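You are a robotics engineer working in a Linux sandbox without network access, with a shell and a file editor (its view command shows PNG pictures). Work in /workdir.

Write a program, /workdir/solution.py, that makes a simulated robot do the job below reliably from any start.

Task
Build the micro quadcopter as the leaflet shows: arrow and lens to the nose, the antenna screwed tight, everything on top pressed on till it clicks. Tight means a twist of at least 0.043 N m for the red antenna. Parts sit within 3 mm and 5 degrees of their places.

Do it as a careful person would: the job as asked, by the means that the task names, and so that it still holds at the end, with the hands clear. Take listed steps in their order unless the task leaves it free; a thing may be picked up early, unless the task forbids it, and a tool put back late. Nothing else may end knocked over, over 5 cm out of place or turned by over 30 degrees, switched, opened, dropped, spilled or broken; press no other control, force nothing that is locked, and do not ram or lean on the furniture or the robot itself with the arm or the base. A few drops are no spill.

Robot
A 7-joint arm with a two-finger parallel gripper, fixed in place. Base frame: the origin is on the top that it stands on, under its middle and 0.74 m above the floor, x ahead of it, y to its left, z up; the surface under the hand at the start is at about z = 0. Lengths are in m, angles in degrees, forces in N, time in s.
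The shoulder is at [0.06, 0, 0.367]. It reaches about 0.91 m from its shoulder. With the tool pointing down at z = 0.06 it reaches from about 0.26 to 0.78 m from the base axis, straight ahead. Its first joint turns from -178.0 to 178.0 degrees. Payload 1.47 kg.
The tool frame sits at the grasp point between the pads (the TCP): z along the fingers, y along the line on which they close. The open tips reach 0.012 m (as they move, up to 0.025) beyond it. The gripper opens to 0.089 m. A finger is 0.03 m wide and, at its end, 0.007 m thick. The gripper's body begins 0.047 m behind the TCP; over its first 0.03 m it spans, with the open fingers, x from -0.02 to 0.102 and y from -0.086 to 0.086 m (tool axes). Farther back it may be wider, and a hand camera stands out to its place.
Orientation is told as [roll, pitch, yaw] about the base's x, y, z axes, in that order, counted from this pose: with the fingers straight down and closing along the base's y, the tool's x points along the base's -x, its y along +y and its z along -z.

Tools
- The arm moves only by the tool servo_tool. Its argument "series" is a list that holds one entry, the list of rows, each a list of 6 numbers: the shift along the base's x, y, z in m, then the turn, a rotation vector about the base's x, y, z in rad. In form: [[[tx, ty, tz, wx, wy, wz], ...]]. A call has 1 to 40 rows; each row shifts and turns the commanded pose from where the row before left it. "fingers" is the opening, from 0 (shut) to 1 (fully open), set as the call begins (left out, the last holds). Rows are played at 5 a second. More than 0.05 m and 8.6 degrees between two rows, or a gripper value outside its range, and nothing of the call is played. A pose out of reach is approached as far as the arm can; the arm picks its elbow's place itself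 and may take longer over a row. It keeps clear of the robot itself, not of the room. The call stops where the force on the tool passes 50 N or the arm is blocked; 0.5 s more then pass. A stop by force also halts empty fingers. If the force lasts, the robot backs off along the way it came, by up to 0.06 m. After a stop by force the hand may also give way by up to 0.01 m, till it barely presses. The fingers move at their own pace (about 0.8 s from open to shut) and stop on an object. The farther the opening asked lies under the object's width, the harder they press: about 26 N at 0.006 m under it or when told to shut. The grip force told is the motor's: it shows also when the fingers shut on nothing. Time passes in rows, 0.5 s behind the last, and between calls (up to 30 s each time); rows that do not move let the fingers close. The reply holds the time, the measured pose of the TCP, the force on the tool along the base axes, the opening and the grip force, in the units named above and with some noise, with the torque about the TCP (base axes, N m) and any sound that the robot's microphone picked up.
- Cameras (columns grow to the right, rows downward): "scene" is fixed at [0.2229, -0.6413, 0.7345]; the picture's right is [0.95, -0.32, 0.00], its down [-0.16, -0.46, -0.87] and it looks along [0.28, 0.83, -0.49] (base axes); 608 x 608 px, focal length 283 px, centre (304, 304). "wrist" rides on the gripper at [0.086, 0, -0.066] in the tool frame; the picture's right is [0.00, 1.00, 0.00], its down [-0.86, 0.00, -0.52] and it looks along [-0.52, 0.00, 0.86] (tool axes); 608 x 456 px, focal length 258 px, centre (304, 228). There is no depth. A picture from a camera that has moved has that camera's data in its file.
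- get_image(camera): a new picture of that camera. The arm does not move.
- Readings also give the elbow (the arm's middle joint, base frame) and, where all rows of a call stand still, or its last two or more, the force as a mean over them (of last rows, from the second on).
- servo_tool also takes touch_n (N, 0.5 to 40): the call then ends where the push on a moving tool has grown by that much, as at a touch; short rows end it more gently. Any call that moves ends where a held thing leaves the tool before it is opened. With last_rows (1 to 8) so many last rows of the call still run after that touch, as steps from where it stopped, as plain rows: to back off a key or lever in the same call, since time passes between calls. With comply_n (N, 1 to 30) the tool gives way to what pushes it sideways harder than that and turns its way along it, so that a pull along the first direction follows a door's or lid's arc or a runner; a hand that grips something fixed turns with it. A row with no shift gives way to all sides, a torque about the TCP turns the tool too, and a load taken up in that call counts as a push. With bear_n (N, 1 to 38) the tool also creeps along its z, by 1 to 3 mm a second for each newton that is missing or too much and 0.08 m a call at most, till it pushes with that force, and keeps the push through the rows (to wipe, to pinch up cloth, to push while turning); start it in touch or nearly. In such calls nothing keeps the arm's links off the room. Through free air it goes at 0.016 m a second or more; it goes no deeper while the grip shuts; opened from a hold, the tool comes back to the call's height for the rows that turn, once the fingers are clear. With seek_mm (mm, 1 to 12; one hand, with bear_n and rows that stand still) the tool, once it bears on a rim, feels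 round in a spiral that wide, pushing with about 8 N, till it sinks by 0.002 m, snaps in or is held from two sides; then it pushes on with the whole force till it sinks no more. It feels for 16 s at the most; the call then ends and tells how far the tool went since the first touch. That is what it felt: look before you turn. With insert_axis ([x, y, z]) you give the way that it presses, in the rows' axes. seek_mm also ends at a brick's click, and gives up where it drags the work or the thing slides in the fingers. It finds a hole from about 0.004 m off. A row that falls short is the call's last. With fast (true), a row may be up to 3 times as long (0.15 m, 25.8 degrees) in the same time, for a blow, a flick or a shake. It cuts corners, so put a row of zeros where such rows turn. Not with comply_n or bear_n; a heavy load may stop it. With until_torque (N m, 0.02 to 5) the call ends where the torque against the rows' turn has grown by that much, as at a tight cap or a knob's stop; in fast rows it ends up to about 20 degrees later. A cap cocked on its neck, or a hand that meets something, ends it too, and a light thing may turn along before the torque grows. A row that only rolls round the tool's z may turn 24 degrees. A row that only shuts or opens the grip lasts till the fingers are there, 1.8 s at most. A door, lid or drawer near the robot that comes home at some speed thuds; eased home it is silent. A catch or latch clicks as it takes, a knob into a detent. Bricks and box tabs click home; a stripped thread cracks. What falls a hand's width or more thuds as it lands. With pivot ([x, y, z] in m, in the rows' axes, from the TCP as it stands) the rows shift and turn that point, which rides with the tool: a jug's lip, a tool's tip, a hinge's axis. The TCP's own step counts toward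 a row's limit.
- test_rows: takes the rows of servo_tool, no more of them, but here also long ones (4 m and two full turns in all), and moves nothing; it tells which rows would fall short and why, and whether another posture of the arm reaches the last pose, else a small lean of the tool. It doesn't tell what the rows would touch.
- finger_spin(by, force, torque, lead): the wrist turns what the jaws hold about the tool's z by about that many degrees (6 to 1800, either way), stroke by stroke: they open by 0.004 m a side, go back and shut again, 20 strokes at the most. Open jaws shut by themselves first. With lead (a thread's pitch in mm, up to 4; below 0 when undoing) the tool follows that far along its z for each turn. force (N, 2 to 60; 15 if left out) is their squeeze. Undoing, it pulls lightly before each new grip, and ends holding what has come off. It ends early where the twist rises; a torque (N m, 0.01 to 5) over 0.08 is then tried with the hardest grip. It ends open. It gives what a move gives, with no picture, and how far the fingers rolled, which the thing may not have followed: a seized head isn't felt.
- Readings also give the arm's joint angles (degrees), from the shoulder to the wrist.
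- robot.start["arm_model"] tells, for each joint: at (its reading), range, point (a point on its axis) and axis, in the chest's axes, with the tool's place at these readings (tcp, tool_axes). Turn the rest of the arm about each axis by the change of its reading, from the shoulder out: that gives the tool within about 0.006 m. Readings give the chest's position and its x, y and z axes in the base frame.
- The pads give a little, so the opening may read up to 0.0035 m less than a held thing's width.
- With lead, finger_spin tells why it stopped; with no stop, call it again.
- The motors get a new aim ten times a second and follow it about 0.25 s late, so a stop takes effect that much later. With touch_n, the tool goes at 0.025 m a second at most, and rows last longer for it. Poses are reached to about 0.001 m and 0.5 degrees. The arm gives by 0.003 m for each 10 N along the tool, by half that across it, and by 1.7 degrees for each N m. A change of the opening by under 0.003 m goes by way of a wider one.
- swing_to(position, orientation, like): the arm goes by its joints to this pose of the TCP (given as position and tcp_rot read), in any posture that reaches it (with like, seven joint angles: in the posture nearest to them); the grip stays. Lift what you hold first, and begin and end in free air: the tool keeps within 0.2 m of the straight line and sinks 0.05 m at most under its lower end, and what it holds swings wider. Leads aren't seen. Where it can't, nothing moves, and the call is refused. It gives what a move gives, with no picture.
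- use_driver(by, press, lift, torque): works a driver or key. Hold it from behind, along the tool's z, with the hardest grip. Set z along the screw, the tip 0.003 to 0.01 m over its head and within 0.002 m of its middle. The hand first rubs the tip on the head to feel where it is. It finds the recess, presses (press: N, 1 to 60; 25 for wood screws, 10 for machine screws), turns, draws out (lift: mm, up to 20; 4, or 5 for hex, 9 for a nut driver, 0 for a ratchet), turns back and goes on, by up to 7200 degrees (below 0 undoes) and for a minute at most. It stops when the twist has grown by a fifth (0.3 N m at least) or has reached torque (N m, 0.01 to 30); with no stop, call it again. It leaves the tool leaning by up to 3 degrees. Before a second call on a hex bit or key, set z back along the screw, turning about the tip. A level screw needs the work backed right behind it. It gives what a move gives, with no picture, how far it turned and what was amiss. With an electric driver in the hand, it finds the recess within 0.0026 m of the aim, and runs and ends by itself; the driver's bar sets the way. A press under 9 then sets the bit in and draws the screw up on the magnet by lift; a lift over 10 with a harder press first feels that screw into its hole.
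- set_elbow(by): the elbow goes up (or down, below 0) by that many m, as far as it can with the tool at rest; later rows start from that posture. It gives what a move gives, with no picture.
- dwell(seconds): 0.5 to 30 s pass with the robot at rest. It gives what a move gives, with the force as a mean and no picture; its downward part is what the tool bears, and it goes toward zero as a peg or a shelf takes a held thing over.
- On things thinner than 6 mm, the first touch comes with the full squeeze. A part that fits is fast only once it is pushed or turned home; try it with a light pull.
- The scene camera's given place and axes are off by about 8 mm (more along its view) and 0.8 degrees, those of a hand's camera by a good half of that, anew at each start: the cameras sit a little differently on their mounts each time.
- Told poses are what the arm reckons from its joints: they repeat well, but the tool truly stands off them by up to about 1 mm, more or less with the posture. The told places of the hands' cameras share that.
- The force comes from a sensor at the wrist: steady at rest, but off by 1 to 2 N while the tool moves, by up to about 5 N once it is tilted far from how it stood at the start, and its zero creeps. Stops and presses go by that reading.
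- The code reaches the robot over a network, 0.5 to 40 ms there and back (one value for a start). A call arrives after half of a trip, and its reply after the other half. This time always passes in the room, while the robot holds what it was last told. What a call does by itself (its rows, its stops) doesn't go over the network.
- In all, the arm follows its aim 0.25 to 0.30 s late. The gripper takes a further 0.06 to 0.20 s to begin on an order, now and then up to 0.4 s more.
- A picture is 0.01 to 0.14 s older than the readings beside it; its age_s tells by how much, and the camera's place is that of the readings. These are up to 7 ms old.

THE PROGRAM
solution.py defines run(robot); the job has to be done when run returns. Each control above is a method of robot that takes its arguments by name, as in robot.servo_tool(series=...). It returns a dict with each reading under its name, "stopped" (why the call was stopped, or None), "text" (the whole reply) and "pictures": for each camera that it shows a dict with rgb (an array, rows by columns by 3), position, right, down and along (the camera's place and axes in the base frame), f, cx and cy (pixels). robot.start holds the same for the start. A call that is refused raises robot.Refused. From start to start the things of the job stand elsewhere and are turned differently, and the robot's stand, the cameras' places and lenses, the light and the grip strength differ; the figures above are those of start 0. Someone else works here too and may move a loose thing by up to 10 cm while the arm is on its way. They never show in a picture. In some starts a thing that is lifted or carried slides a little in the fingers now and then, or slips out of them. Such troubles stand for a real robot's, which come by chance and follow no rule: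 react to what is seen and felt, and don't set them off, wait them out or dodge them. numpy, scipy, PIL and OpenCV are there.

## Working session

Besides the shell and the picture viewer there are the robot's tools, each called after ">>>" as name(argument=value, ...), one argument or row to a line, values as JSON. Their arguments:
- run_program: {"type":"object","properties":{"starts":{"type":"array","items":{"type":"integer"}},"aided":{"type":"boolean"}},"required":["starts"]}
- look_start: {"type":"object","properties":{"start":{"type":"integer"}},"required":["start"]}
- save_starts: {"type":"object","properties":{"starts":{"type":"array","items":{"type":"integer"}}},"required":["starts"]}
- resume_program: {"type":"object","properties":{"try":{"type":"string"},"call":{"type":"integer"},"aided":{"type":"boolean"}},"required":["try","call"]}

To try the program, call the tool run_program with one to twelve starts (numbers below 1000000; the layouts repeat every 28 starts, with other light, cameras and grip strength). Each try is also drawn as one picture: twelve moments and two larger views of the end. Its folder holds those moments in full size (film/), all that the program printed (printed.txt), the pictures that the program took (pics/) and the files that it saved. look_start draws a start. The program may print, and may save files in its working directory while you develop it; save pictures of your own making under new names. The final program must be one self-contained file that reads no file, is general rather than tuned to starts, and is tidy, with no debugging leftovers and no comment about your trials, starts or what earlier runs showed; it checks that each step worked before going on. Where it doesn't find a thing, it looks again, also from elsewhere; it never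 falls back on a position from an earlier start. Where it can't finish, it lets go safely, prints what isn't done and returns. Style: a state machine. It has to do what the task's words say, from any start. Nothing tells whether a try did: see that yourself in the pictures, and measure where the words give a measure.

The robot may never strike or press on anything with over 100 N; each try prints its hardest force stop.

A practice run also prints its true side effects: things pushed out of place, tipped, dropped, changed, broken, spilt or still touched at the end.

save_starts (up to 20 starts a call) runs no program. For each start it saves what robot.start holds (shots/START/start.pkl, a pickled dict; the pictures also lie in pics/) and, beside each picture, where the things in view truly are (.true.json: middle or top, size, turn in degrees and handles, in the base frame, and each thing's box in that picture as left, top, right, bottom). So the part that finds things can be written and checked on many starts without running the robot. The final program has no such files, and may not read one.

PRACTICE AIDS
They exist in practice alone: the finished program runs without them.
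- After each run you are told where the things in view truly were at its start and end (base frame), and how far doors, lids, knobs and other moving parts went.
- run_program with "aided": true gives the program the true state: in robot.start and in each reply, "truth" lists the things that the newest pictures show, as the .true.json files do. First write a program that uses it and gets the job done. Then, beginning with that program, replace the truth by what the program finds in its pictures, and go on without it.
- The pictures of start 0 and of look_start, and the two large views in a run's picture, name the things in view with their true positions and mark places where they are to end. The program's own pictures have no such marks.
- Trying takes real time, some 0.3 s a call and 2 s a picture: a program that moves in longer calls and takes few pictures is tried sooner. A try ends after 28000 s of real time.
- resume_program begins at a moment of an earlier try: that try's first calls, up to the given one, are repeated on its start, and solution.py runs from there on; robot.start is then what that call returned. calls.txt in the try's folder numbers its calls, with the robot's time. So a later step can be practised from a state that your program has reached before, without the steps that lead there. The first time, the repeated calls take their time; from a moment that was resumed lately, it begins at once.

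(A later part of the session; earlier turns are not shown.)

```bash
cd /workdir && cat src/c_vision.py src/d_search.py; cat dev/lg.py dev/resume.py dev/trace.py dev/ed.py; cat mk.sh build.sh tr.sh
```

```text
# -------------------------------------------------------------------------------------------- hand

FULL_OPENING = 0.0889
FINGERS_DOWN = pose(np.diag([-1., 1, -1]))


def fingertip(opening):
    """How far the fingertips reach beyond the TCP."""
    return np.sqrt(.055 ** 2 - (opening / 2 - .009) ** 2) - .03004


def finger_solids(opening):
    pad, tip = opening / MM / 2, fingertip(opening) / MM
    sections = [(15, pad, pad + 7, tip), (15, pad, pad + 12, tip - 38), (17, pad + 2, pad + 35, tip - 56),
                (19, 12, 72, -100)]
    slices = [box(-x, x, inner, outer, z - .1, z) for x, inner, outer, z in sections]
    return [solid for pair in zip(slices, slices[1:]) for solid in mirrored(np.vstack(pair), Y)]


@lru_cache(maxsize=None)
def hand_model(opening_mm):
    """The hand as a shape in the tool's frame, and points along its edges."""
    camera = prism([(39, -60), (96, -60), (111, -80), (111, -128), (39, -128)], -51, 51)[:, [0, 2, 1]]
    knuckle = box(-21, 21, 45, 79 + opening_mm / 8, -100, min(opening_mm / 2 - 80, -45))
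    shape = Shape(painted('black', *finger_solids(opening_mm * MM), *mirrored(knuckle, Y), camera,
                          box(-43, 43, -64, 64, -170, -72)))
    place, *_, solid = shape.edges
    return shape, np.vstack([shape.corners, place[solid < 2][::2], place[solid >= 2][::12]])


def hand(opening):
    return hand_model(round(opening / MM))


# ------------------------------------------------------------------------------------------ vision

class View:
    """One wrist picture, with its colours evened out. Its camera stands at tool @ mount."""

    def __init__(self, picture, tool, opening, mount, gains=1):
        self.tool, self.opening, self.mount = tool, opening, mount
        self.focal, self.centre = picture['f'], np.array([picture['cx'], picture['cy']])
        rgb = picture['rgb'] * np.float32(gains)
        self.rgb = rgb * np.float32(125 / np.median(rgb[:len(rgb) * 2 // 3:4, ::4].max(-1)))

    @property
    def camera(self):
        return self.tool @ self.mount

    def pixels(self, local):
        return self.centre + self.focal * local[..., :2] / np.maximum(local[..., 2:], .01)

    def project(self, points):
        return self.pixels(transform(inverse(self.camera), points))

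    def rays(self, pixels):
        local = np.concatenate([(pixels - self.centre) / self.focal, np.ones_like(pixels[..., :1])], -1)
        return unit(local @ self.camera[:3, :3].T)

    def sample(self, pixels, image=None, method=cv2.INTER_LINEAR):
        image = self.rgb if image is None else image
        at = (pixels - .5).astype(np.float32).reshape(-1, pixels.shape[-2], 2)
        values = [cv2.remap(image, at[k:k + 30000], None, method) for k in range(0, len(at), 30000)]
        return np.concatenate(values).reshape(pixels.shape[:-1] + image.shape[2:])

    @cached_property
    def free(self):
        """1 where the picture shows the room, 0 where it may show the hand."""
        mask = np.zeros(self.rgb.shape[:2], np.uint8)
        mask[3:int(self.centre[1] + .62 * self.focal), 3:-3] = 1
        for solid in finger_solids(self.opening):
            corners = self.pixels(transform(inverse(self.mount), solid * MM))
            cv2.fillConvexPoly(mask, cv2.convexHull(corners.astype(np.int32)), 0)
        return cv2.erode(mask, np.ones((5, 5))).astype(np.float32)

    def shows(self, points):
        return self.sample(self.project(points), self.free) > .5


@dataclass
class Sight:
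    """A view of a body, with the bodies that may hide it. The body's pose is sought in the given frame."""
    view: View
    hiding: list = field(default_factory=list)
    in_hand: bool = False
    frame: np.ndarray = field(default_factory=pose)

    @property
    def camera(self):
        return inverse(self.frame) @ self.view.camera

    def features(self, shape, poses, exact):
        """The outline and the patches of the shape at each pose, and the poses from the camera."""
        local = inverse(self.camera) @ poses
        eyes = origin(inverse(local))
        if not exact:
            return *shape.sketch(eyes), local
        count = 500 if shape.radius > .05 else 220
        return shape.outline(eyes[0], count)[None], shape.patches(eyes[0], 150)[None], local

    def seen(self, points, exact):
        """Which of these points (camera frame) nothing known stands in front of."""
        pixels = self.view.pixels(points)
        seen = self.view.sample(pixels, self.view.free) > .5
        if self.in_hand:
            between_fingers = abs(transform(self.view.mount, points)[..., 1]) < self.view.opening / 2 + 2.5 * MM
            seen |= between_fingers & (abs(pixels - self.view.centre) < self.view.centre - 4).all(-1)
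        for shape, at in self.hiding if exact else []:
            camera = inverse(at) @ self.camera
            rays = points[0] @ camera[:3, :3].T
            near = norm(np.cross(unit(rays), shape.middle - origin(camera)), axis=1) < shape.radius
            if near.any():
                seen[0, near] &= shape.cast(origin(camera), rays[near])[1] > .995
        return seen

    def match(self, outline, local, reach, exact):
        """Looks across each model edge for the picture's edge, up to reach pixels either way.

        Returns the points in the camera frame, the gradient of their pixel offsets, the offsets
        found, the strength of each edge (0 to 1) and which points are in sight.
        """
        view = self.view
        points = transform(local, outline[..., :3])
        across = unit((outline[..., 3:6] @ np.swapaxes(local[:, :3, :3], 1, 2))[..., :2])
        step = max(reach / 6, .5 if exact else .75)
        gap = max(1, round(1.5 / step))
        half = int(np.ceil(reach / step))
        offsets = np.arange(-half - gap, half + gap + 1) * step
        lines = view.pixels(points)[..., None, :] + offsets[:, None] * across[..., None, :]
        if exact:
            along = across[..., None, ::-1] * (1, -1)
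            rgb = sum(view.sample(lines + k * along, method=cv2.INTER_CUBIC) for k in (-1, 0, 1)) / 3
        else:
            rgb = view.sample(lines)
        inside = outline[..., 6:7].astype(int)
        own = likeness(rgb, inside)
        before, after = own[..., :-2 * gap], own[..., 2 * gap:]
        alike = outline[..., 7:8] == inside
        colour = np.where(alike, .8 * np.minimum(before, after), before * (1 - .7 * after))
        pale = (inside == COLOURS.index('white')) | (inside == COLOURS.index('shaded'))
        colour = np.where(pale, .3 + .7 * np.maximum(colour, .6 * before), colour)
        span = max(1, round(.9 / step))
        change = np.roll(rgb, -span, -2) - np.roll(rgb, span, -2)
        change = np.sqrt(np.einsum('...i,...i', change, change))[..., gap:-gap]
        offsets = offsets[gap:-gap]
        strength = colour * change / (change + 14) * 1.25
        best = (strength * np.exp(-.5 * (offsets / reach) ** 2)).argmax(-1)[..., None]
        for _ in range(2 if exact else 0):
            best = np.clip(best, 1, 2 * half - 1)
            best = best - 1 + np.take_along_axis(change, best + [-1, 0, 1], -1).argmax(-1)[..., None]
        best = np.clip(best, 1, 2 * half - 1)
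        a, b, c = np.moveaxis(np.take_along_axis(change, best + [-1, 0, 1], -1), -1, 0)
        found = offsets[best[..., 0]] + step * np.clip((c - a) / np.maximum(4 * b - 2 * a - 2 * c, 1e-3), -1, 1)
        slant = -(across * points[..., :2]).sum(-1, keepdims=True) / points[..., 2:]
        gradient = np.concatenate([across, slant], -1) * view.focal / points[..., 2:]
        strength = np.minimum(np.take_along_axis(strength, best, -1)[..., 0], 1)
        return points, gradient, found, strength, self.seen(points, exact)


# How far a fit may stray from its guess: along x, y, z (m) and about them (rad).
LOOSE = (.02, .02, .02, 1, 1, 1)
FLAT = (.02, .02, 1e-5, 1e-4, 1e-4, 1)
LEVEL = (.02, .02, .01, .02, .02, 1)
STILL = (.0006, .0006, .0006, .02, .012, .1)
SLIDING = (.0006, .0006, .005, .02, .012, .1)
SWINGING = (.0006, .0006, .005, .02, .5, .3)


def robust_step(jacobian, offsets, weights, reach, drift, sigma):
    """The step that best explains the edge offsets, given the drift so far from a prior guess."""
    stiffness, step = 1 / np.square(sigma), np.zeros_like(drift)
    for spread in (reach, reach / 2, reach / 4):
        residual = offsets - np.einsum('nki,ni->nk', jacobian, step)
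        weighted = np.swapaxes(jacobian * (weights / (1 + (residual / spread) ** 2))[..., None], 1, 2)
        step = np.linalg.solve(weighted @ jacobian + np.diag(stiffness),
                               weighted @ offsets[..., None] - (stiffness * drift)[..., None])[..., 0]
    return step


def pose_jacobian(camera, points, gradient, pivots):
    gradient = gradient @ camera[:3, :3].T
    return np.concatenate([gradient, np.cross(transform(camera, points) - pivots[:, None], gradient)], -1)


def refine(shape, sights, poses, reaches, sigma=LOOSE, exact=False):
    """Draws each of the poses toward the edges in the pictures; an exact fit takes a single pose."""
    start = poses = poses @ shift(shape.middle)
    for reach in reaches:
        rows = []
        for sight in sights:
            outline, _, local = sight.features(shape, poses @ shift(-shape.middle), exact)
            points, gradient, found, strength, seen = sight.match(outline, local, reach, exact)
            weights = strength * seen * 150 / max(outline.shape[1], 1) / reach
            rows.append((pose_jacobian(sight.camera, points, gradient, origin(poses)), found, weights))
        rows = [np.concatenate(column, 1) for column in zip(*rows)]
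        poses = advance(poses, robust_step(*rows, reach, difference(start, poses), sigma))
    return poses @ shift(-shape.middle)


def agreement(shape, sights, poses, exact=False):
    """How well the pictures bear out each pose, from 0 to 1."""
    total, weight = 0, 1e-6
    for sight in sights:
        outline, patches, local = sight.features(shape, poses, exact)
        _, _, found, strength, seen = sight.match(outline, local, 2, exact)
        edges = (strength * np.exp(-.5 * (found / (.8 if exact else 1.1)) ** 2) * seen).sum(1)
        points = transform(local, patches[..., :3])
        shown = sight.seen(points, exact)
        colours = likeness(sight.view.sample(sight.view.pixels(points)), patches[..., 3].astype(int))
        share = seen.mean(1)
        total += share * (.6 * edges / (seen.sum(1) + 1) + .4 * (colours * shown).sum(1) / (shown.sum(1) + 1))
        weight += share
    return total / np.maximum(weight, .5)


def polish(shape, sights, start, sigma=LOOSE, reaches=(2.5, 1.5, 1.5)):
    fitted = refine(shape, sights, start[None], reaches, sigma, exact=True)
    return fitted[0], agreement(shape, sights, fitted, exact=True)[0]


def best_fit(fits):
    return max(fits, key=lambda fit: fit[1])


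def locate(shape, sight, guess, sigma):
    """The best fit of a body that may stand a few cm beside the guess, with its score."""
    offsets = np.linspace(-.032, .032, 9)
    poses = refine(shape, [sight], shift(grid(offsets, offsets, [0])) @ guess, (8, 6, 4, 3, 2), sigma)
    poses = distinct(poses, agreement(shape, [sight], poses), 4)
    return best_fit(polish(shape, [sight], p, sigma) for p in poses)


def calibrate(shape, sights, start):
    """Fits the camera's mount together with the pose of a body that lies flat; returns both.

    The first rounds go by where each picture alone puts the body, the later ones by the edges.
    """
    mount = told = sights[0].view.mount
    body, alone = start, [locate(shape, sight, start, LEVEL) for sight in sights]
    alone = [(inverse(sight.camera) @ fitted, score) for sight, (fitted, score) in zip(sights, alone)]
    for reach in (40, 20, 10, 4, 3, 2, 1.5, 1.5):
        rows = []
        for sight, (fitted, score) in zip(sights, alone):
            outline, _, local = sight.features(shape, body[None], True)
            points, gradient, found, strength, seen = sight.match(outline, local, reach, True)
            if reach > 5:
                found = (gradient * (transform(fitted, outline[..., :3]) - points)).sum(-1)
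                strength = ramp(score, .3, .6)
            of_body = pose_jacobian(sight.camera, points, gradient, origin(body)[None])
            of_mount = -pose_jacobian(mount, points, gradient, origin(mount)[None])
            rows.append((np.concatenate([of_body, of_mount], -1), found, strength * seen / reach))
        rows = [np.concatenate(column, 1) for column in zip(*rows)]
        drift = np.r_[difference(start, body), difference(told, mount)][None]
        step = robust_step(*rows, reach, drift, FLAT + (.005,) * 3 + (.01,) * 3)[0]
        body, mount = advance(body, step[:6]), advance(mount, step[6:])
        for sight in sights:
            sight.view.mount = mount
    return body, mount


def colour_centre(colour, sights, guess, radius):
    """The point near guess on which the pictures centre a patch of this colour."""
    point = guess
    disc = grid(*[np.linspace(-1, 1, 41)] * 2)
    disc = disc[norm(disc, axis=1) < 1]
    for _ in range(3):
        stiffness = np.diag([1e-3, 1e-3, .05])
        pull = stiffness @ guess
        for sight in sights:
            view, local = sight.view, transform(inverse(sight.camera), point[None])[0]
            pixels = view.pixels(local) + disc * radius * view.focal / max(local[2], .05)
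            weights = likeness(view.sample(pixels), COLOURS.index(colour)) ** 2
            weights *= view.sample(pixels, view.free)
            if weights.mean() > .005:
                ray = unit(sight.camera[:3, :3] @ np.r_[weights @ pixels / weights.sum() - view.centre, view.focal])
                across = np.eye(3) - np.outer(ray, ray)
                stiffness, pull = stiffness + across, pull + across @ origin(sight.camera)
        point = np.linalg.solve(stiffness, pull)
    return point


def blending(shape, colour, sights, fitted):
    """How much of what lies just around a fitted body has the body's own colour."""
    total, count = 0, 1
    for sight in sights:
        outline, _, local = sight.features(shape, fitted[None], True)
        outward = (outline[0, :, 3:6] * (outline[0, :, :3] - shape.middle)).sum(1)
        rim = outline[:, (outline[0, :, 7] == NOTHING) & (outward > .4 * outward.max(initial=0))]
        points = transform(local, rim[..., :3] + 3 * MM * rim[..., 3:6])
        if points.size:
            seen = sight.seen(points, True)
            alike = likeness(sight.view.sample(sight.view.pixels(points)), COLOURS.index(colour))
            total += (ramp(alike, .6, 1) * seen).sum()
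            count += seen.sum()
    return total / count


def distinct(poses, scores, count, degrees=12):
    """The best of the poses, leaving out those that repeat a better one."""
    kept = []
    for k in np.argsort(-scores):
        twins = (np.einsum('nij,ij->n', poses[kept, :3, :3], poses[k, :3, :3]) > 1 + 2 * np.cos(np.radians(degrees)))
        if not (twins & (norm(origin(poses[kept]) - origin(poses[k]), axis=1) < 3 * MM)).any():
< truncated lines 306-348 >
...ment(shape, sights, poses) - implausible(poses), count)

    likely = narrow(likely, (far * .6, 4, 3, 2), 2, FLAT)
    poses = narrow(poses, (far, far * .7, 4), 30)
    poses = narrow(poses, (far * .6, 4, 3, 2), 6)
    twins = poses[0] @ turns_about_middle(shape, 'O')
    poses = narrow(np.concatenate([poses, twins]), (far * .6, 4, 3, 2), 4)
    fits = [polish(shape, sights, p) for p in [*poses, *likely]]
    return [(p, score - implausible(p[None])[0]) for p, score in fits]


def fit_in_hand(shape, view, hold):
    """Fits a held body, which may have slid down and swung about the pads. Returns its hold and a score."""
    closing = view.tool[:3, 1]
    level = shift(origin(view.tool)) @ turn(Z, np.degrees(np.arctan2(-closing[0], closing[1])))
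    sights, guess = [Sight(view, in_hand=True, frame=level)], inverse(level) @ view.tool @ hold
    middle = shift(shape.middle)
    pivot = origin(guess @ middle)
    fits = [polish(shape, sights, guess, STILL, (4, 3, 2, 1.5))]
    for sigma, swings in ((SLIDING, [0]), (SWINGING, [-25, 0, 25])):
        moves = shift(pivot - np.outer([0, .003, .007, .012], Z))[:, None] @ turn(Y, swings) @ shift(-pivot)
        poses = refine(shape, sights, moves.reshape(-1, 4, 4) @ guess, (10, 7, 5, 3), sigma)
        fits += [polish(shape, sights, p, sigma) for p in distinct(poses, agreement(shape, sights, poses), 2, 5)]

    def merit(fit):
        moved, turned = apart(guess @ middle, fit[0] @ middle)
        return fit[1] - .04 * ramp(moved, .001, .002) - .14 * ramp(turned, 1, 10)

    fitted, score = max(fits, key=merit)
    return inverse(view.tool) @ level @ fitted, score
import sys,time,pickle,glob,re; sys.path.insert(0,'/workdir/dev')
import importlib, prog
from prog import *
from mont import montage
from off import overlay, text
from PIL import Image
exec(open('/workdir/dev/trace.py').read())
np.set_printoptions(precision=2,suppress=True,linewidth=160)
class Fake:
    Refused=type('Refused',(Exception,),{})
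    def __init__(s,start): s.start=start
    def test_rows(s,**k): return {}
class Log:
    def __init__(s,name):
        s.dir=sorted(glob.glob(f'/workdir/runs/{name}'))[0]; s.e=[]
        with open(s.dir+'/log.pkl','rb') as f:
            while True:
                try: s.e.append(pickle.load(f))
                except EOFError: break
        s.start=s.e[0][1]
        s.v={e[1]:e for e in s.e if e[0]=='view'}
        s.states=[e for e in s.e if e[0]=='state']
        fs=sorted(glob.glob(s.dir+'/pics/*_wrist.png'),key=lambda f:int(f.split('/')[-1].split('_')[0]))
        s.files=dict(zip(list(s.v)[::-1],fs[::-1]))
    def rgb(s,n): return np.array(Image.open(s.files[n]).convert('RGB'))
    def view(s,n,mount=None):
        _,n,tool,op,m,gains,f,c=s.v[n]
        return View(dict(f=f,cx=c[0],cy=c[1],rgb=s.rgb(n)),tool,op,m if mount is None else mount,gains)
    def views(s,a,b,mount=None): return [s.view(n,mount) for n in s.v if a<=n<=b]
    def state(s,n,name=None):
        return [e for e in s.states if e[2]<=n and (name is None or e[1]==name)][-1]
    def builder(s,n,name=None):
        e=s.state(n,name); b=Builder(Fake(s.start)); _restore(b,e[3]); T=e[3]['tool']
        b.arm.reading=dict(s.start,position=origin(T),tcp_rot=Rotation.from_matrix((T@FINGERS_DOWN)[:3,:3]).as_euler('xyz',degrees=True),grip_width=e[3]['opening'])
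        return b
fmt=_fmt
def whole(v,bodies=(),scale=1,gamma=.75,label=None):
    im=cv2.resize((255*np.clip(v.rgb/255.,0,1)**gamma).astype(np.uint8),None,fx=scale,fy=scale,interpolation=cv2.INTER_CUBIC)
    for shape,T in bodies:
        o,_,local=Sight(v).features(shape,T[None],True); P=transform(local,o[...,:3])[0]
        for p in v.pixels(P[P[:,2]>.02])*scale: cv2.circle(im,(int(p[0]),int(p[1])),0,(255,0,255),-1)
    im=im[::-1,::-1].copy()
    return text(im,label) if label else im
def zoom(v,point,size=.12,out=400,bodies=(),gamma=.75,label=None):
    loc=transform(inverse(v.camera),np.array(point)[None])[0]; c=v.pixels(loc); w=size*v.focal/max(loc[2],.05); s=out/w
    A=np.array([[s,0,out/2-s*(c[0]-.5)],[0,s,out/2-s*(c[1]-.5)]])
    im=cv2.warpAffine(v.rgb,A,(out,out),flags=cv2.INTER_CUBIC); im=(255*np.clip(im/255.,0,1)**gamma).astype(np.uint8)
    for shape,T in bodies:
        o,_,local=Sight(v).features(shape,T[None],True); P=transform(local,o[...,:3])[0]
        for p in (v.pixels(P[P[:,2]>.02])-c)*s+out/2: cv2.circle(im,(int(round(p[0])),int(round(p[1]))),1,(255,0,255),-1)
    im=im[::-1,::-1].copy()
    return text(im,label) if label else im
def flat(v,T,cx,cy,size,z=0,out=600,step=.01,gamma=.75):
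    g=(np.arange(out)-out/2+.5)*size/out; Xg,Yg=np.meshgrid(g+cx,cy-g)
    P=transform(T,np.stack([Xg,Yg,Xg*0+z],-1)); im=v.sample(v.project(P),method=cv2.INTER_CUBIC)
    im=(255*np.clip(im/255.,0,1)**gamma).astype(np.uint8).copy()
    for x in np.arange(np.ceil((cx-size/2)/step),np.floor((cx+size/2)/step)+1)*step:
        for y in np.arange(np.ceil((cy-size/2)/step),np.floor((cy+size/2)/step)+1)*step:
            cv2.drawMarker(im,(int((x-cx)/size*out+out/2),int((cy-y)/size*out+out/2)),(255,0,255) if round(x/step)%5 or round(y/step)%5 else (0,255,0),cv2.MARKER_CROSS,3)
    return im
# python dev/resume.py RUNGLOB:N[:until] ... [+extra.py]  -> solution.py that resumes whichever snapshot matches the start pose
import sys,base64,os; os.system('/workdir/build.sh'); sys.path.insert(0,'/workdir/dev')
from lg import *
R=[]; extra=''
for a in sys.argv[1:]:
    if a[0]=='+': extra=open(a[1:]).read(); continue
    name,n,*until=a.split(':'); L=Log(name); e=L.state(int(n))
    R.append((e[1],e[2],e[3],L.start,*map(int,until))); print('resume',L.dir,'call',e[2],e[1])
s=open('/workdir/dev/prog.py').read()+open('/workdir/dev/trace.py').read()
s+=f'''
import base64
_ALL = pickle.loads(base64.b64decode({base64.b64encode(pickle.dumps(R))!r}))
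_run = run
def run(robot):
    global RESUME
    if 'position' not in robot.start: robot.start = robot.dwell(seconds=.5)
    RESUME = min(_ALL, key=lambda r: norm(origin(r[2]['tool']) - robot.start['position']))
    _run(robot)
'''+extra
open('/workdir/solution.py','w').write(s)


# ---- development trace
import pickle, time, traceback
RESUME = None
MOST_TRIES = 12
class _Proxy:
    def __init__(s, robot, out, n=0):
        s._r, s._out, s.n, s.start, s.Refused, s.clock = robot, out, n, robot.start, robot.Refused, 0
    def __getattr__(s, name):
        f = getattr(s._r, name)
        def call(**kw):
            s.n += 1
            try:
                r = f(**kw)
            except s._r.Refused as e:
                s._out(f'  #{s.n} {name} REFUSED {e}'); raise
            s.clock = r.get('clock', s.clock)
            if name == 'test_rows':
                if r.get('would fall short'): s._out(f"  #{s.n} test_rows {str(r.get('would fall short'))[:200]}")
            elif name == 'get_image':
                s._out(f'  #{s.n} image' + (f" HEARD {r['heard']}" if r.get('heard') else ''))
            else:
                rows = len(kw['series'][0]) if 'series' in kw else ''
                opts = {k: (round(v, 3) if isinstance(v, float) else v) for k, v in kw.items() if k not in ('series', 'position', 'orientation', 'like')}
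                s._out(f"  #{s.n} t={s.clock} {name} {rows} {opts} p={r['position']} rot={r['tcp_rot']} F={r['force']} w={r['grip_width']} g={r['finger_force']} j={[round(a) for a in r['joint angles']]}"
                       + (f" STOP {r['stopped']}" if r.get('stopped') else '') + (f" HEARD {r['heard']}" if r.get('heard') else ''))
            return r
        return call
def _fmt(p):
    return f"({p[0,3]*1e3:.1f},{p[1,3]*1e3:.1f},{p[2,3]*1e3:.1f}) tilt {angle_between(p[:3,2],Z):.1f} yaw {np.degrees(np.arctan2(p[1,0],p[0,0])):.1f}"
def _snap(b):
    r = b.room; it = lambda i: (i.kind.name, i.pose.copy(), i.score, i.near, i.trouble)
    return dict(mount=b.arm.mount, told=b.arm.told_mount, gains=b.arm.gains, tool=b.arm.tool, opening=b.arm.opening, hold=b.hold, failed=list(b.failed), tries=b.tries, surveys=b.surveys,
                plan=b.plan and dict(b.plan.__dict__), snaps=(b.snaps, b.arm.snaps, list(b.arm.pops), b.tight, b.lost_catches), joints=b.arm.reading['joint angles'], steps=[leaflet_steps().index(s) for s in b.steps],
                room=r and dict(frame=r.frame, jig=r.jig, leaflet=r.leaflet, built=[it(i) for i in r.built], loose=[it(i) for i in r.loose], dismissed=[it(i) for i in r.dismissed]),
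                item=r.loose.index(b.item) if r and b.item in r.loose else None)
def _restore(b, s):
    ALL = leaflet_steps(); kinds = {st.kind.name: st.kind for st in ALL}; it = lambda t: Item(kinds[t[0]], *t[1:])
    b.arm.mount, b.arm.told_mount, b.arm.gains = s['mount'], s['told'], s['gains']
    b.hold, b.failed, b.tries, b.surveys = s['hold'], s['failed'], s['tries'], s['surveys']
    if 'snaps' in s:
        b.snaps, b.arm.snaps, b.arm.pops, b.tight, b.lost_catches = s['snaps']; b.steps = [ALL[i] for i in s['steps']]
    b.plan = s['plan'] and Grip(**{'held': s['plan']['tool'], **s['plan']})
    if s['room']:
        q = s['room']; b.room = r = Room(q['frame']); r.jig, r.leaflet = q['jig'], q['leaflet']
        if isinstance(q['built'], int):
            r.built = [Item(st.kind, r.frame @ st.seat) for st in ALL[:q['built']]]; b.steps = ALL[q['built']:]
            b.snaps = b.arm.snaps = sum(i.kind.joint is Joint.CATCH for i in r.built)
        else:
            r.built = [it(t) for t in q['built']]
        r.loose, r.dismissed = [it(t) for t in q['loose']], [it(t) for t in q['dismissed']]
        b.item = None if s['item'] is None else r.loose[s['item']]
def run(robot):
    tf, lf = open('trace.txt', 'w'), open('log.pkl', 'wb')
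    def out(s): tf.write(s + '\n'); tf.flush()
    def log(*a): pickle.dump(a, lf); lf.flush()
    px = _Proxy(robot, out, RESUME[1] if RESUME else 0)
    if RESUME:
        px.start = {**RESUME[3], **{k: v for k, v in robot.start.items() if k not in ('pictures', 'arm_model')}}
        px.start['pictures'] = RESUME[3]['pictures']
    start0 = RESUME[3] if RESUME else {k: ({c: {a: b for a, b in p.items() if a != 'rgb'} for c, p in v.items()} if k == 'pictures' else v) for k, v in robot.start.items()}
    log('start', start0)
    if RESUME:
        now, px.start = px.start, start0
    b = Builder(px)
    if RESUME:
        b.arm.reading = now; b.arm.aim = b.arm.tool; _restore(b, RESUME[2])
    def wrap(cls, name, before=None, after=None):
        f = getattr(cls, name)
        def g(*a, **k):
            t = time.process_time()
            if before: before(*a, **k)
            try:
                r = f(*a, **k)
            except Setback as e:
                out(f'  !! {name}: {e}'); raise
            if after: after(r, time.process_time() - t, *a, **k)
            return r
        setattr(cls, name, g)
    for st in State:
        n = st.name.lower()
        def before(s, n=n):
            out(f"== {n} #{px.n} t={px.clock} tries={s.tries} built={len(s.room.built) if s.room else 0} " + (f'{s.item.kind.name} {_fmt(s.item.pose)} score {s.item.score:.2f}' if s.item else ''))
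            log('state', n, px.n, _snap(s))
        wrap(Builder, n, before)
    wrap(Builder, 'straighten', before=lambda s: out(f"  !! straighten {s.arm.reading['joint angles']} vs {s.arm.kinematics.solve(s.arm.tool[None])[0][0].round()}"))
    wrap(Builder, 'press', after=lambda r, t, s, seat, most: out(f'  pressed clicked={s.clicked} height {s.height_over(seat)*1e3:.1f}'))
    wrap(Arm, 'look', after=lambda v, t, s: log('view', px.n, v.tool, v.opening, v.mount, s.gains, v.focal, v.centre))
    seen = []
    def discovered(r, t, s, v):
        new = [i for i in s.room.loose if i not in seen]; seen.extend(new)
        if new or t > .1: out(f'  discover {t:.1f}s missing {len(s.steps) - len(s.room.loose)} frame {_fmt(s.room.frame)}' + ''.join(f'\n     {i.kind.name} {_fmt(i.pose)} {i.score:.2f}' for i in new))
    wrap(Builder, 'discover', after=discovered)
    wrap(Room, 'follow_frame', after=lambda r, t, s, v: out(f'  follow_frame {t:.1f}s {_fmt(s.frame)}'))
    wrap(Builder, 'measure_hold', after=lambda r, t, s, v: (out(f'  hold moved {r[0]*1e3:.2f} turned {r[1]:.1f} score {agreement(s.item.kind.shape,[Sight(v,in_hand=True,frame=v.tool)],s.hold[None],True)[0]:.2f} part {_fmt(s.arm.tool@s.hold)}'), log('hold', px.n, s.item.kind.name, s.hold)))
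    wrap(Builder, 'measure_frame', after=lambda r, t, s, v: out(f'  frame {_fmt(s.room.frame)}'))
    wrap(Planner, 'grip_for', after=lambda r, t, s, *a: out(f'  grip_for {t:.1f}s ' + (f'direct={r.direct} w={r.width*1e3:.1f} open={r.opening*1e3:.1f} lean={lean(s.handled.pose@r.tool):.0f} slant={lean(r.tool):.0f} heading={heading(s.handled.pose@r.tool):.0f} at={(origin(r.tool)*1e3).round(1)}' if r else 'None')))
    wrap(Room, 'confirm', after=lambda r, t, s, item, *a: out(f'  confirm {r} {_fmt(item.pose)}'))
    def seat_fit(r, t, s, item, views, clicked):
        sights = [Sight(view, hiding=s.bodies(but=item)) for view in views]
        fitted, score = polish(item.kind.shape, sights, item.pose, (.0005, .0005, .003, .02, .02, .05), (4, 3, 2, 1.5))
        out(f'  on_seat {r} clicked={clicked} score {score:.2f} off {_fmt(inverse(item.pose)@fitted)}')
    wrap(Room, 'on_seat', after=seat_fit)
    try:
        if RESUME:
            first = State[RESUME[0].upper()]
            state = first
            while state is not State.FINISH and b.tries <= MOST_TRIES:
                try:
                    state = getattr(b, state.name.lower())()
                except (Setback, b.robot.Refused) as trouble:
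                    print(f'{state.name}: {trouble}')
                    state = b.recover(state, trouble)
                if len(RESUME) > 4 and len(b.room.built) >= RESUME[4]: break
            b.finish()
        else:
            b.run()
    except Exception:
        out(traceback.format_exc()); raise
    finally:
        print(f'clock {px.clock} calls {px.n} cpu {time.process_time():.0f} rss {__import__("resource").getrusage(0).ru_maxrss//1024}')
def sub(f,a,b):
    f='/workdir/src/'+f if '/' not in f else f
    s=open(f).read(); assert s.count(a)==1,(f,a,s.count(a)); open(f,'w').write(s.replace(a,b))
def between(f,a,b,new):
    f='/workdir/src/'+f
    s=open(f).read(); i=s.index(a); j=s.index(b,i+1) if b else len(s); open(f,'w').write(s[:i]+new+s[j:])
#!/bin/sh
# traced development build
cd /workdir; ./build.sh; cat dev/prog.py dev/trace.py > solution.py; python -c "import solution"
#!/bin/sh
cd /workdir; cat src/[a-z]_*.py > dev/prog.py
#!/bin/sh
# tr.sh RUN from to : compact trace
grep -v 'image$' runs/$1/trace.txt | sed -e 's/servo_tool //; s/stopped in row \([0-9]*\): the force on the tool changed by as much as was asked; the commanded pose now lies/touch r\1/; s/; the commanded pose is now the measured one//; s/ *{} */ /; s/, /,/g' -e "s/'//g" | awk -v a=$2 -v b=$3 '{ if (match($0,/#[0-9]+/)) n=substr($0,RSTART+1,RLENGTH-1)+0; if (n>=a && n<=b) print }' | cut -c1-${4:-200}
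```

```bash
cd /workdir && ls; ls runs 2>/dev/null | tail -30; cat tmp/e7.py tmp/e9.py tmp/d9.py tmp/f1.py tmp/f2.py; cat dev/sum.py
```

```text
build.sh
dev
mk.sh
pics
runs
shots
solution.py
src
start0
tmp
tr.sh
019_start6
020_start17
020_start2
020_start3
020_start7
021_start11
021_start12
021_start14
021_start17
021_start2
021_start25
021_start4
021_start9
022_start56
022_start57
022_start60
022_start61
022_start62
022_start64
022_start66
022_start69
022_start71
022_start72
022_start73
022_start74
023_start56
024_start69
025_start60
026_start60
027_start66
import sys; sys.path.insert(0,'/workdir/dev')
from lg import *
ims=[]
for a in sys.argv[1:]:
    name,n=a.split(':'); n=int(n); L=Log(name); v=L.view(n)
    st=[e for e in L.states if e[2]>=n][0]; b=Builder(Fake(L.start)); from lg import _restore; _restore(b,st[3])
    K=b.item.kind; hold=b.hold
    h,s=fit_in_hand(K.shape,v,hold); print(a,K.name,'score %.2f'%s,apart(hold,h),fmt(v.tool@h))
    c=origin(v.tool@hold@shift(K.shape.middle))
    ims+=[zoom(v,c,.12,400,[(K.shape,v.tool@hold)],label=a),zoom(v,c,.12,400,[(K.shape,v.tool@h)],label='%.2f'%s)]
montage(ims,4)
import sys; sys.path.insert(0,'/workdir/dev')
from lg import *
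from lg import _restore
ims=[]
for a in sys.argv[1:]:
    name,n=a.split(':'); n=int(n); L=Log(name)
    k=[i for i,e in enumerate(L.states) if e[1]=='inspect' and e[2]==n][0]; e,nxt=L.states[k],L.states[k+1]
    b=Builder(Fake(L.start)); _restore(b,e[3]); r,it=b.room,b.item; K=it.kind; V=L.views(n+1,nxt[2])
    for m in range(2,len(V)+1):
        fits=r.identify(K,r.sights(V[:m],it.centre,it),it.centre,[it.pose]); print(a,m,K.in_doubt(fits))
        for p,s in fits[:1]+[f for f in fits if apart(f[0],fits[0][0])[1]>25][:1]: print('   %.3f'%s,fmt(p),'up',(p[:3,2]).round(2),'y',p[:3,1].round(2))
    ims+=[zoom(v,it.centre,.12,330,[(K.shape,fits[0][0])],label=a) for v in V]
    ims+=[zoom(v,origin(v.tool),.12,330,label='next') for v in L.views(nxt[2]+1,nxt[2]+16)[:3]]
montage(ims,4)
import sys; sys.path.insert(0,'/workdir/dev')
from lg import *
import collections
def why(b):
    P=b.planner(); item=b.item; print(item.kind.name,fmt(item.pose))
    for pinch in item.kind.pinches:
        T=item.pose@pinch.tools; k=lean(T)<MOST_LEAN; n0=k.sum(); T=T[k]; G=pinch.tools[k]
        k=P.room.clearance(transform(T,hand(pinch.width)[0].corners)).min(1)>.7*MM; n1=k.sum(); T=T[k]; G=G[k]
        if not len(T): print(pinch.width,n0,n1); continue
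        j,e=P.arm.kinematics.solve(T); r=P.reachable(T); rp=P.reachable(T,True)
        c=np.array([P.clear(t,pinch.width) for t in T]); w=np.array([cc and any(P.way_out(t,pinch.width+g,item) is not None for g in (.016,.011,.007)) for t,cc in zip(T,c)])
        print(pinch.width,'lean ok',n0,'corners',n1,'ik',e.sum(),'reach',r.sum(),'passing',rp.sum(),'clear',c.sum(),'way',w.sum(),'way&ik',(w&e).sum(),'way&pass',(w&rp).sum(),'way&reach',(w&r).sum())
        seen=set()
        for i in np.nonzero(w)[0]:
            key=(round(lean(T[i])/5),round(heading(T[i])/10))
            if key not in seen: seen.add(key); print('     lean',round(lean(T[i])),'head',round(heading(T[i])),j[i].round(),e[i],rp[i],r[i],'err',apart(P.arm.kinematics.forward(j[i:i+1])[0][0],T[i])[0].round(3))
if __name__=='__main__':
    L=Log(sys.argv[1])
    for n in sys.argv[2:]: why(L.builder(int(n),'grip'))
import sys; sys.path.insert(0,'/workdir/dev')
from lg import *
L=Log(sys.argv[1]); a,b=int(sys.argv[2]),int(sys.argv[3])
ims=[]
for n in L.v:
    if a<=n<=b:
        B=L.builder(n); v=L.view(n)
        ims.append(whole(v,[(B.room.frame_shape,B.room.frame)] if len(sys.argv)>4 else [],label=str(n)))
montage(ims[:12],cols=3)
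import sys; sys.path.insert(0,'/workdir/dev')
from lg import *
ims=[]
for a in sys.argv[1:]:
    name,ns=a.split(':'); L=Log(name)
    for n in map(int,ns.split(',')):
        n=min(k for k in L.v if k>=n); v=L.view(n); B=L.builder(n-1)
        held=v.opening<.07 and L.state(n-1)[1] in('seat','set_down') or any(e[0]=='hold' and e[1]==n for e in L.e)
        p=origin(v.tool@shift(.015*Z)) if held or B.item is None else B.item.centre
        ims.append(zoom(v,p,.11,450,label=str(n),gamma=.6))
montage(ims,cols=4)
import sys,glob,re
for d in sorted(glob.glob(f'/workdir/runs/{sys.argv[1]}*'),key=lambda d:int(d.split('start')[-1])):
    t=open(d+'/trace.txt').read().split('\n'); st=''; out=[]
    for l in t:
        if l.startswith('=='):
            m=re.match(r'== (\w+) #(\d+) t=(\S+) tries=(\d+) built=(\d+) ?([a-z ]*)',l); st=f'{m[1]}#{m[2]} {m[6].strip()}'
            if m[1] in ('survey','refasten','set_down','find_fallen'): out.append('  '+st+f' tries={m[4]}')
        elif '!!' in l and not re.match(r'  !! (measure_hold)',l): out.append('  '+st+' '+l.strip()[:130])
        elif 'HEARD' in l and not l.endswith('HEARD snap'): out.append('  '+st+' '+l.split()[0]+' '+l[l.index('HEARD'):])
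        elif 'REFUSED' in l or 'set_elbow' in l or 'Traceback' in l: out.append('  '+st+' '+(l.strip()[:60]+' '+l[l.find('j='):] if 'j=' in l else l.strip()[:200]))
    j=' '.join(t); print(d.split('/')[-1],'snaps',j.count('snap'),'pops',len(re.findall(r'HEARD[^#=]*pop',j)),'maxF',max([max(abs(float(x)) for x in f.split(',')) for f in re.findall(r'F=\[([^\]]*)\]',j)]),'last',st); print('\n'.join(out))
```

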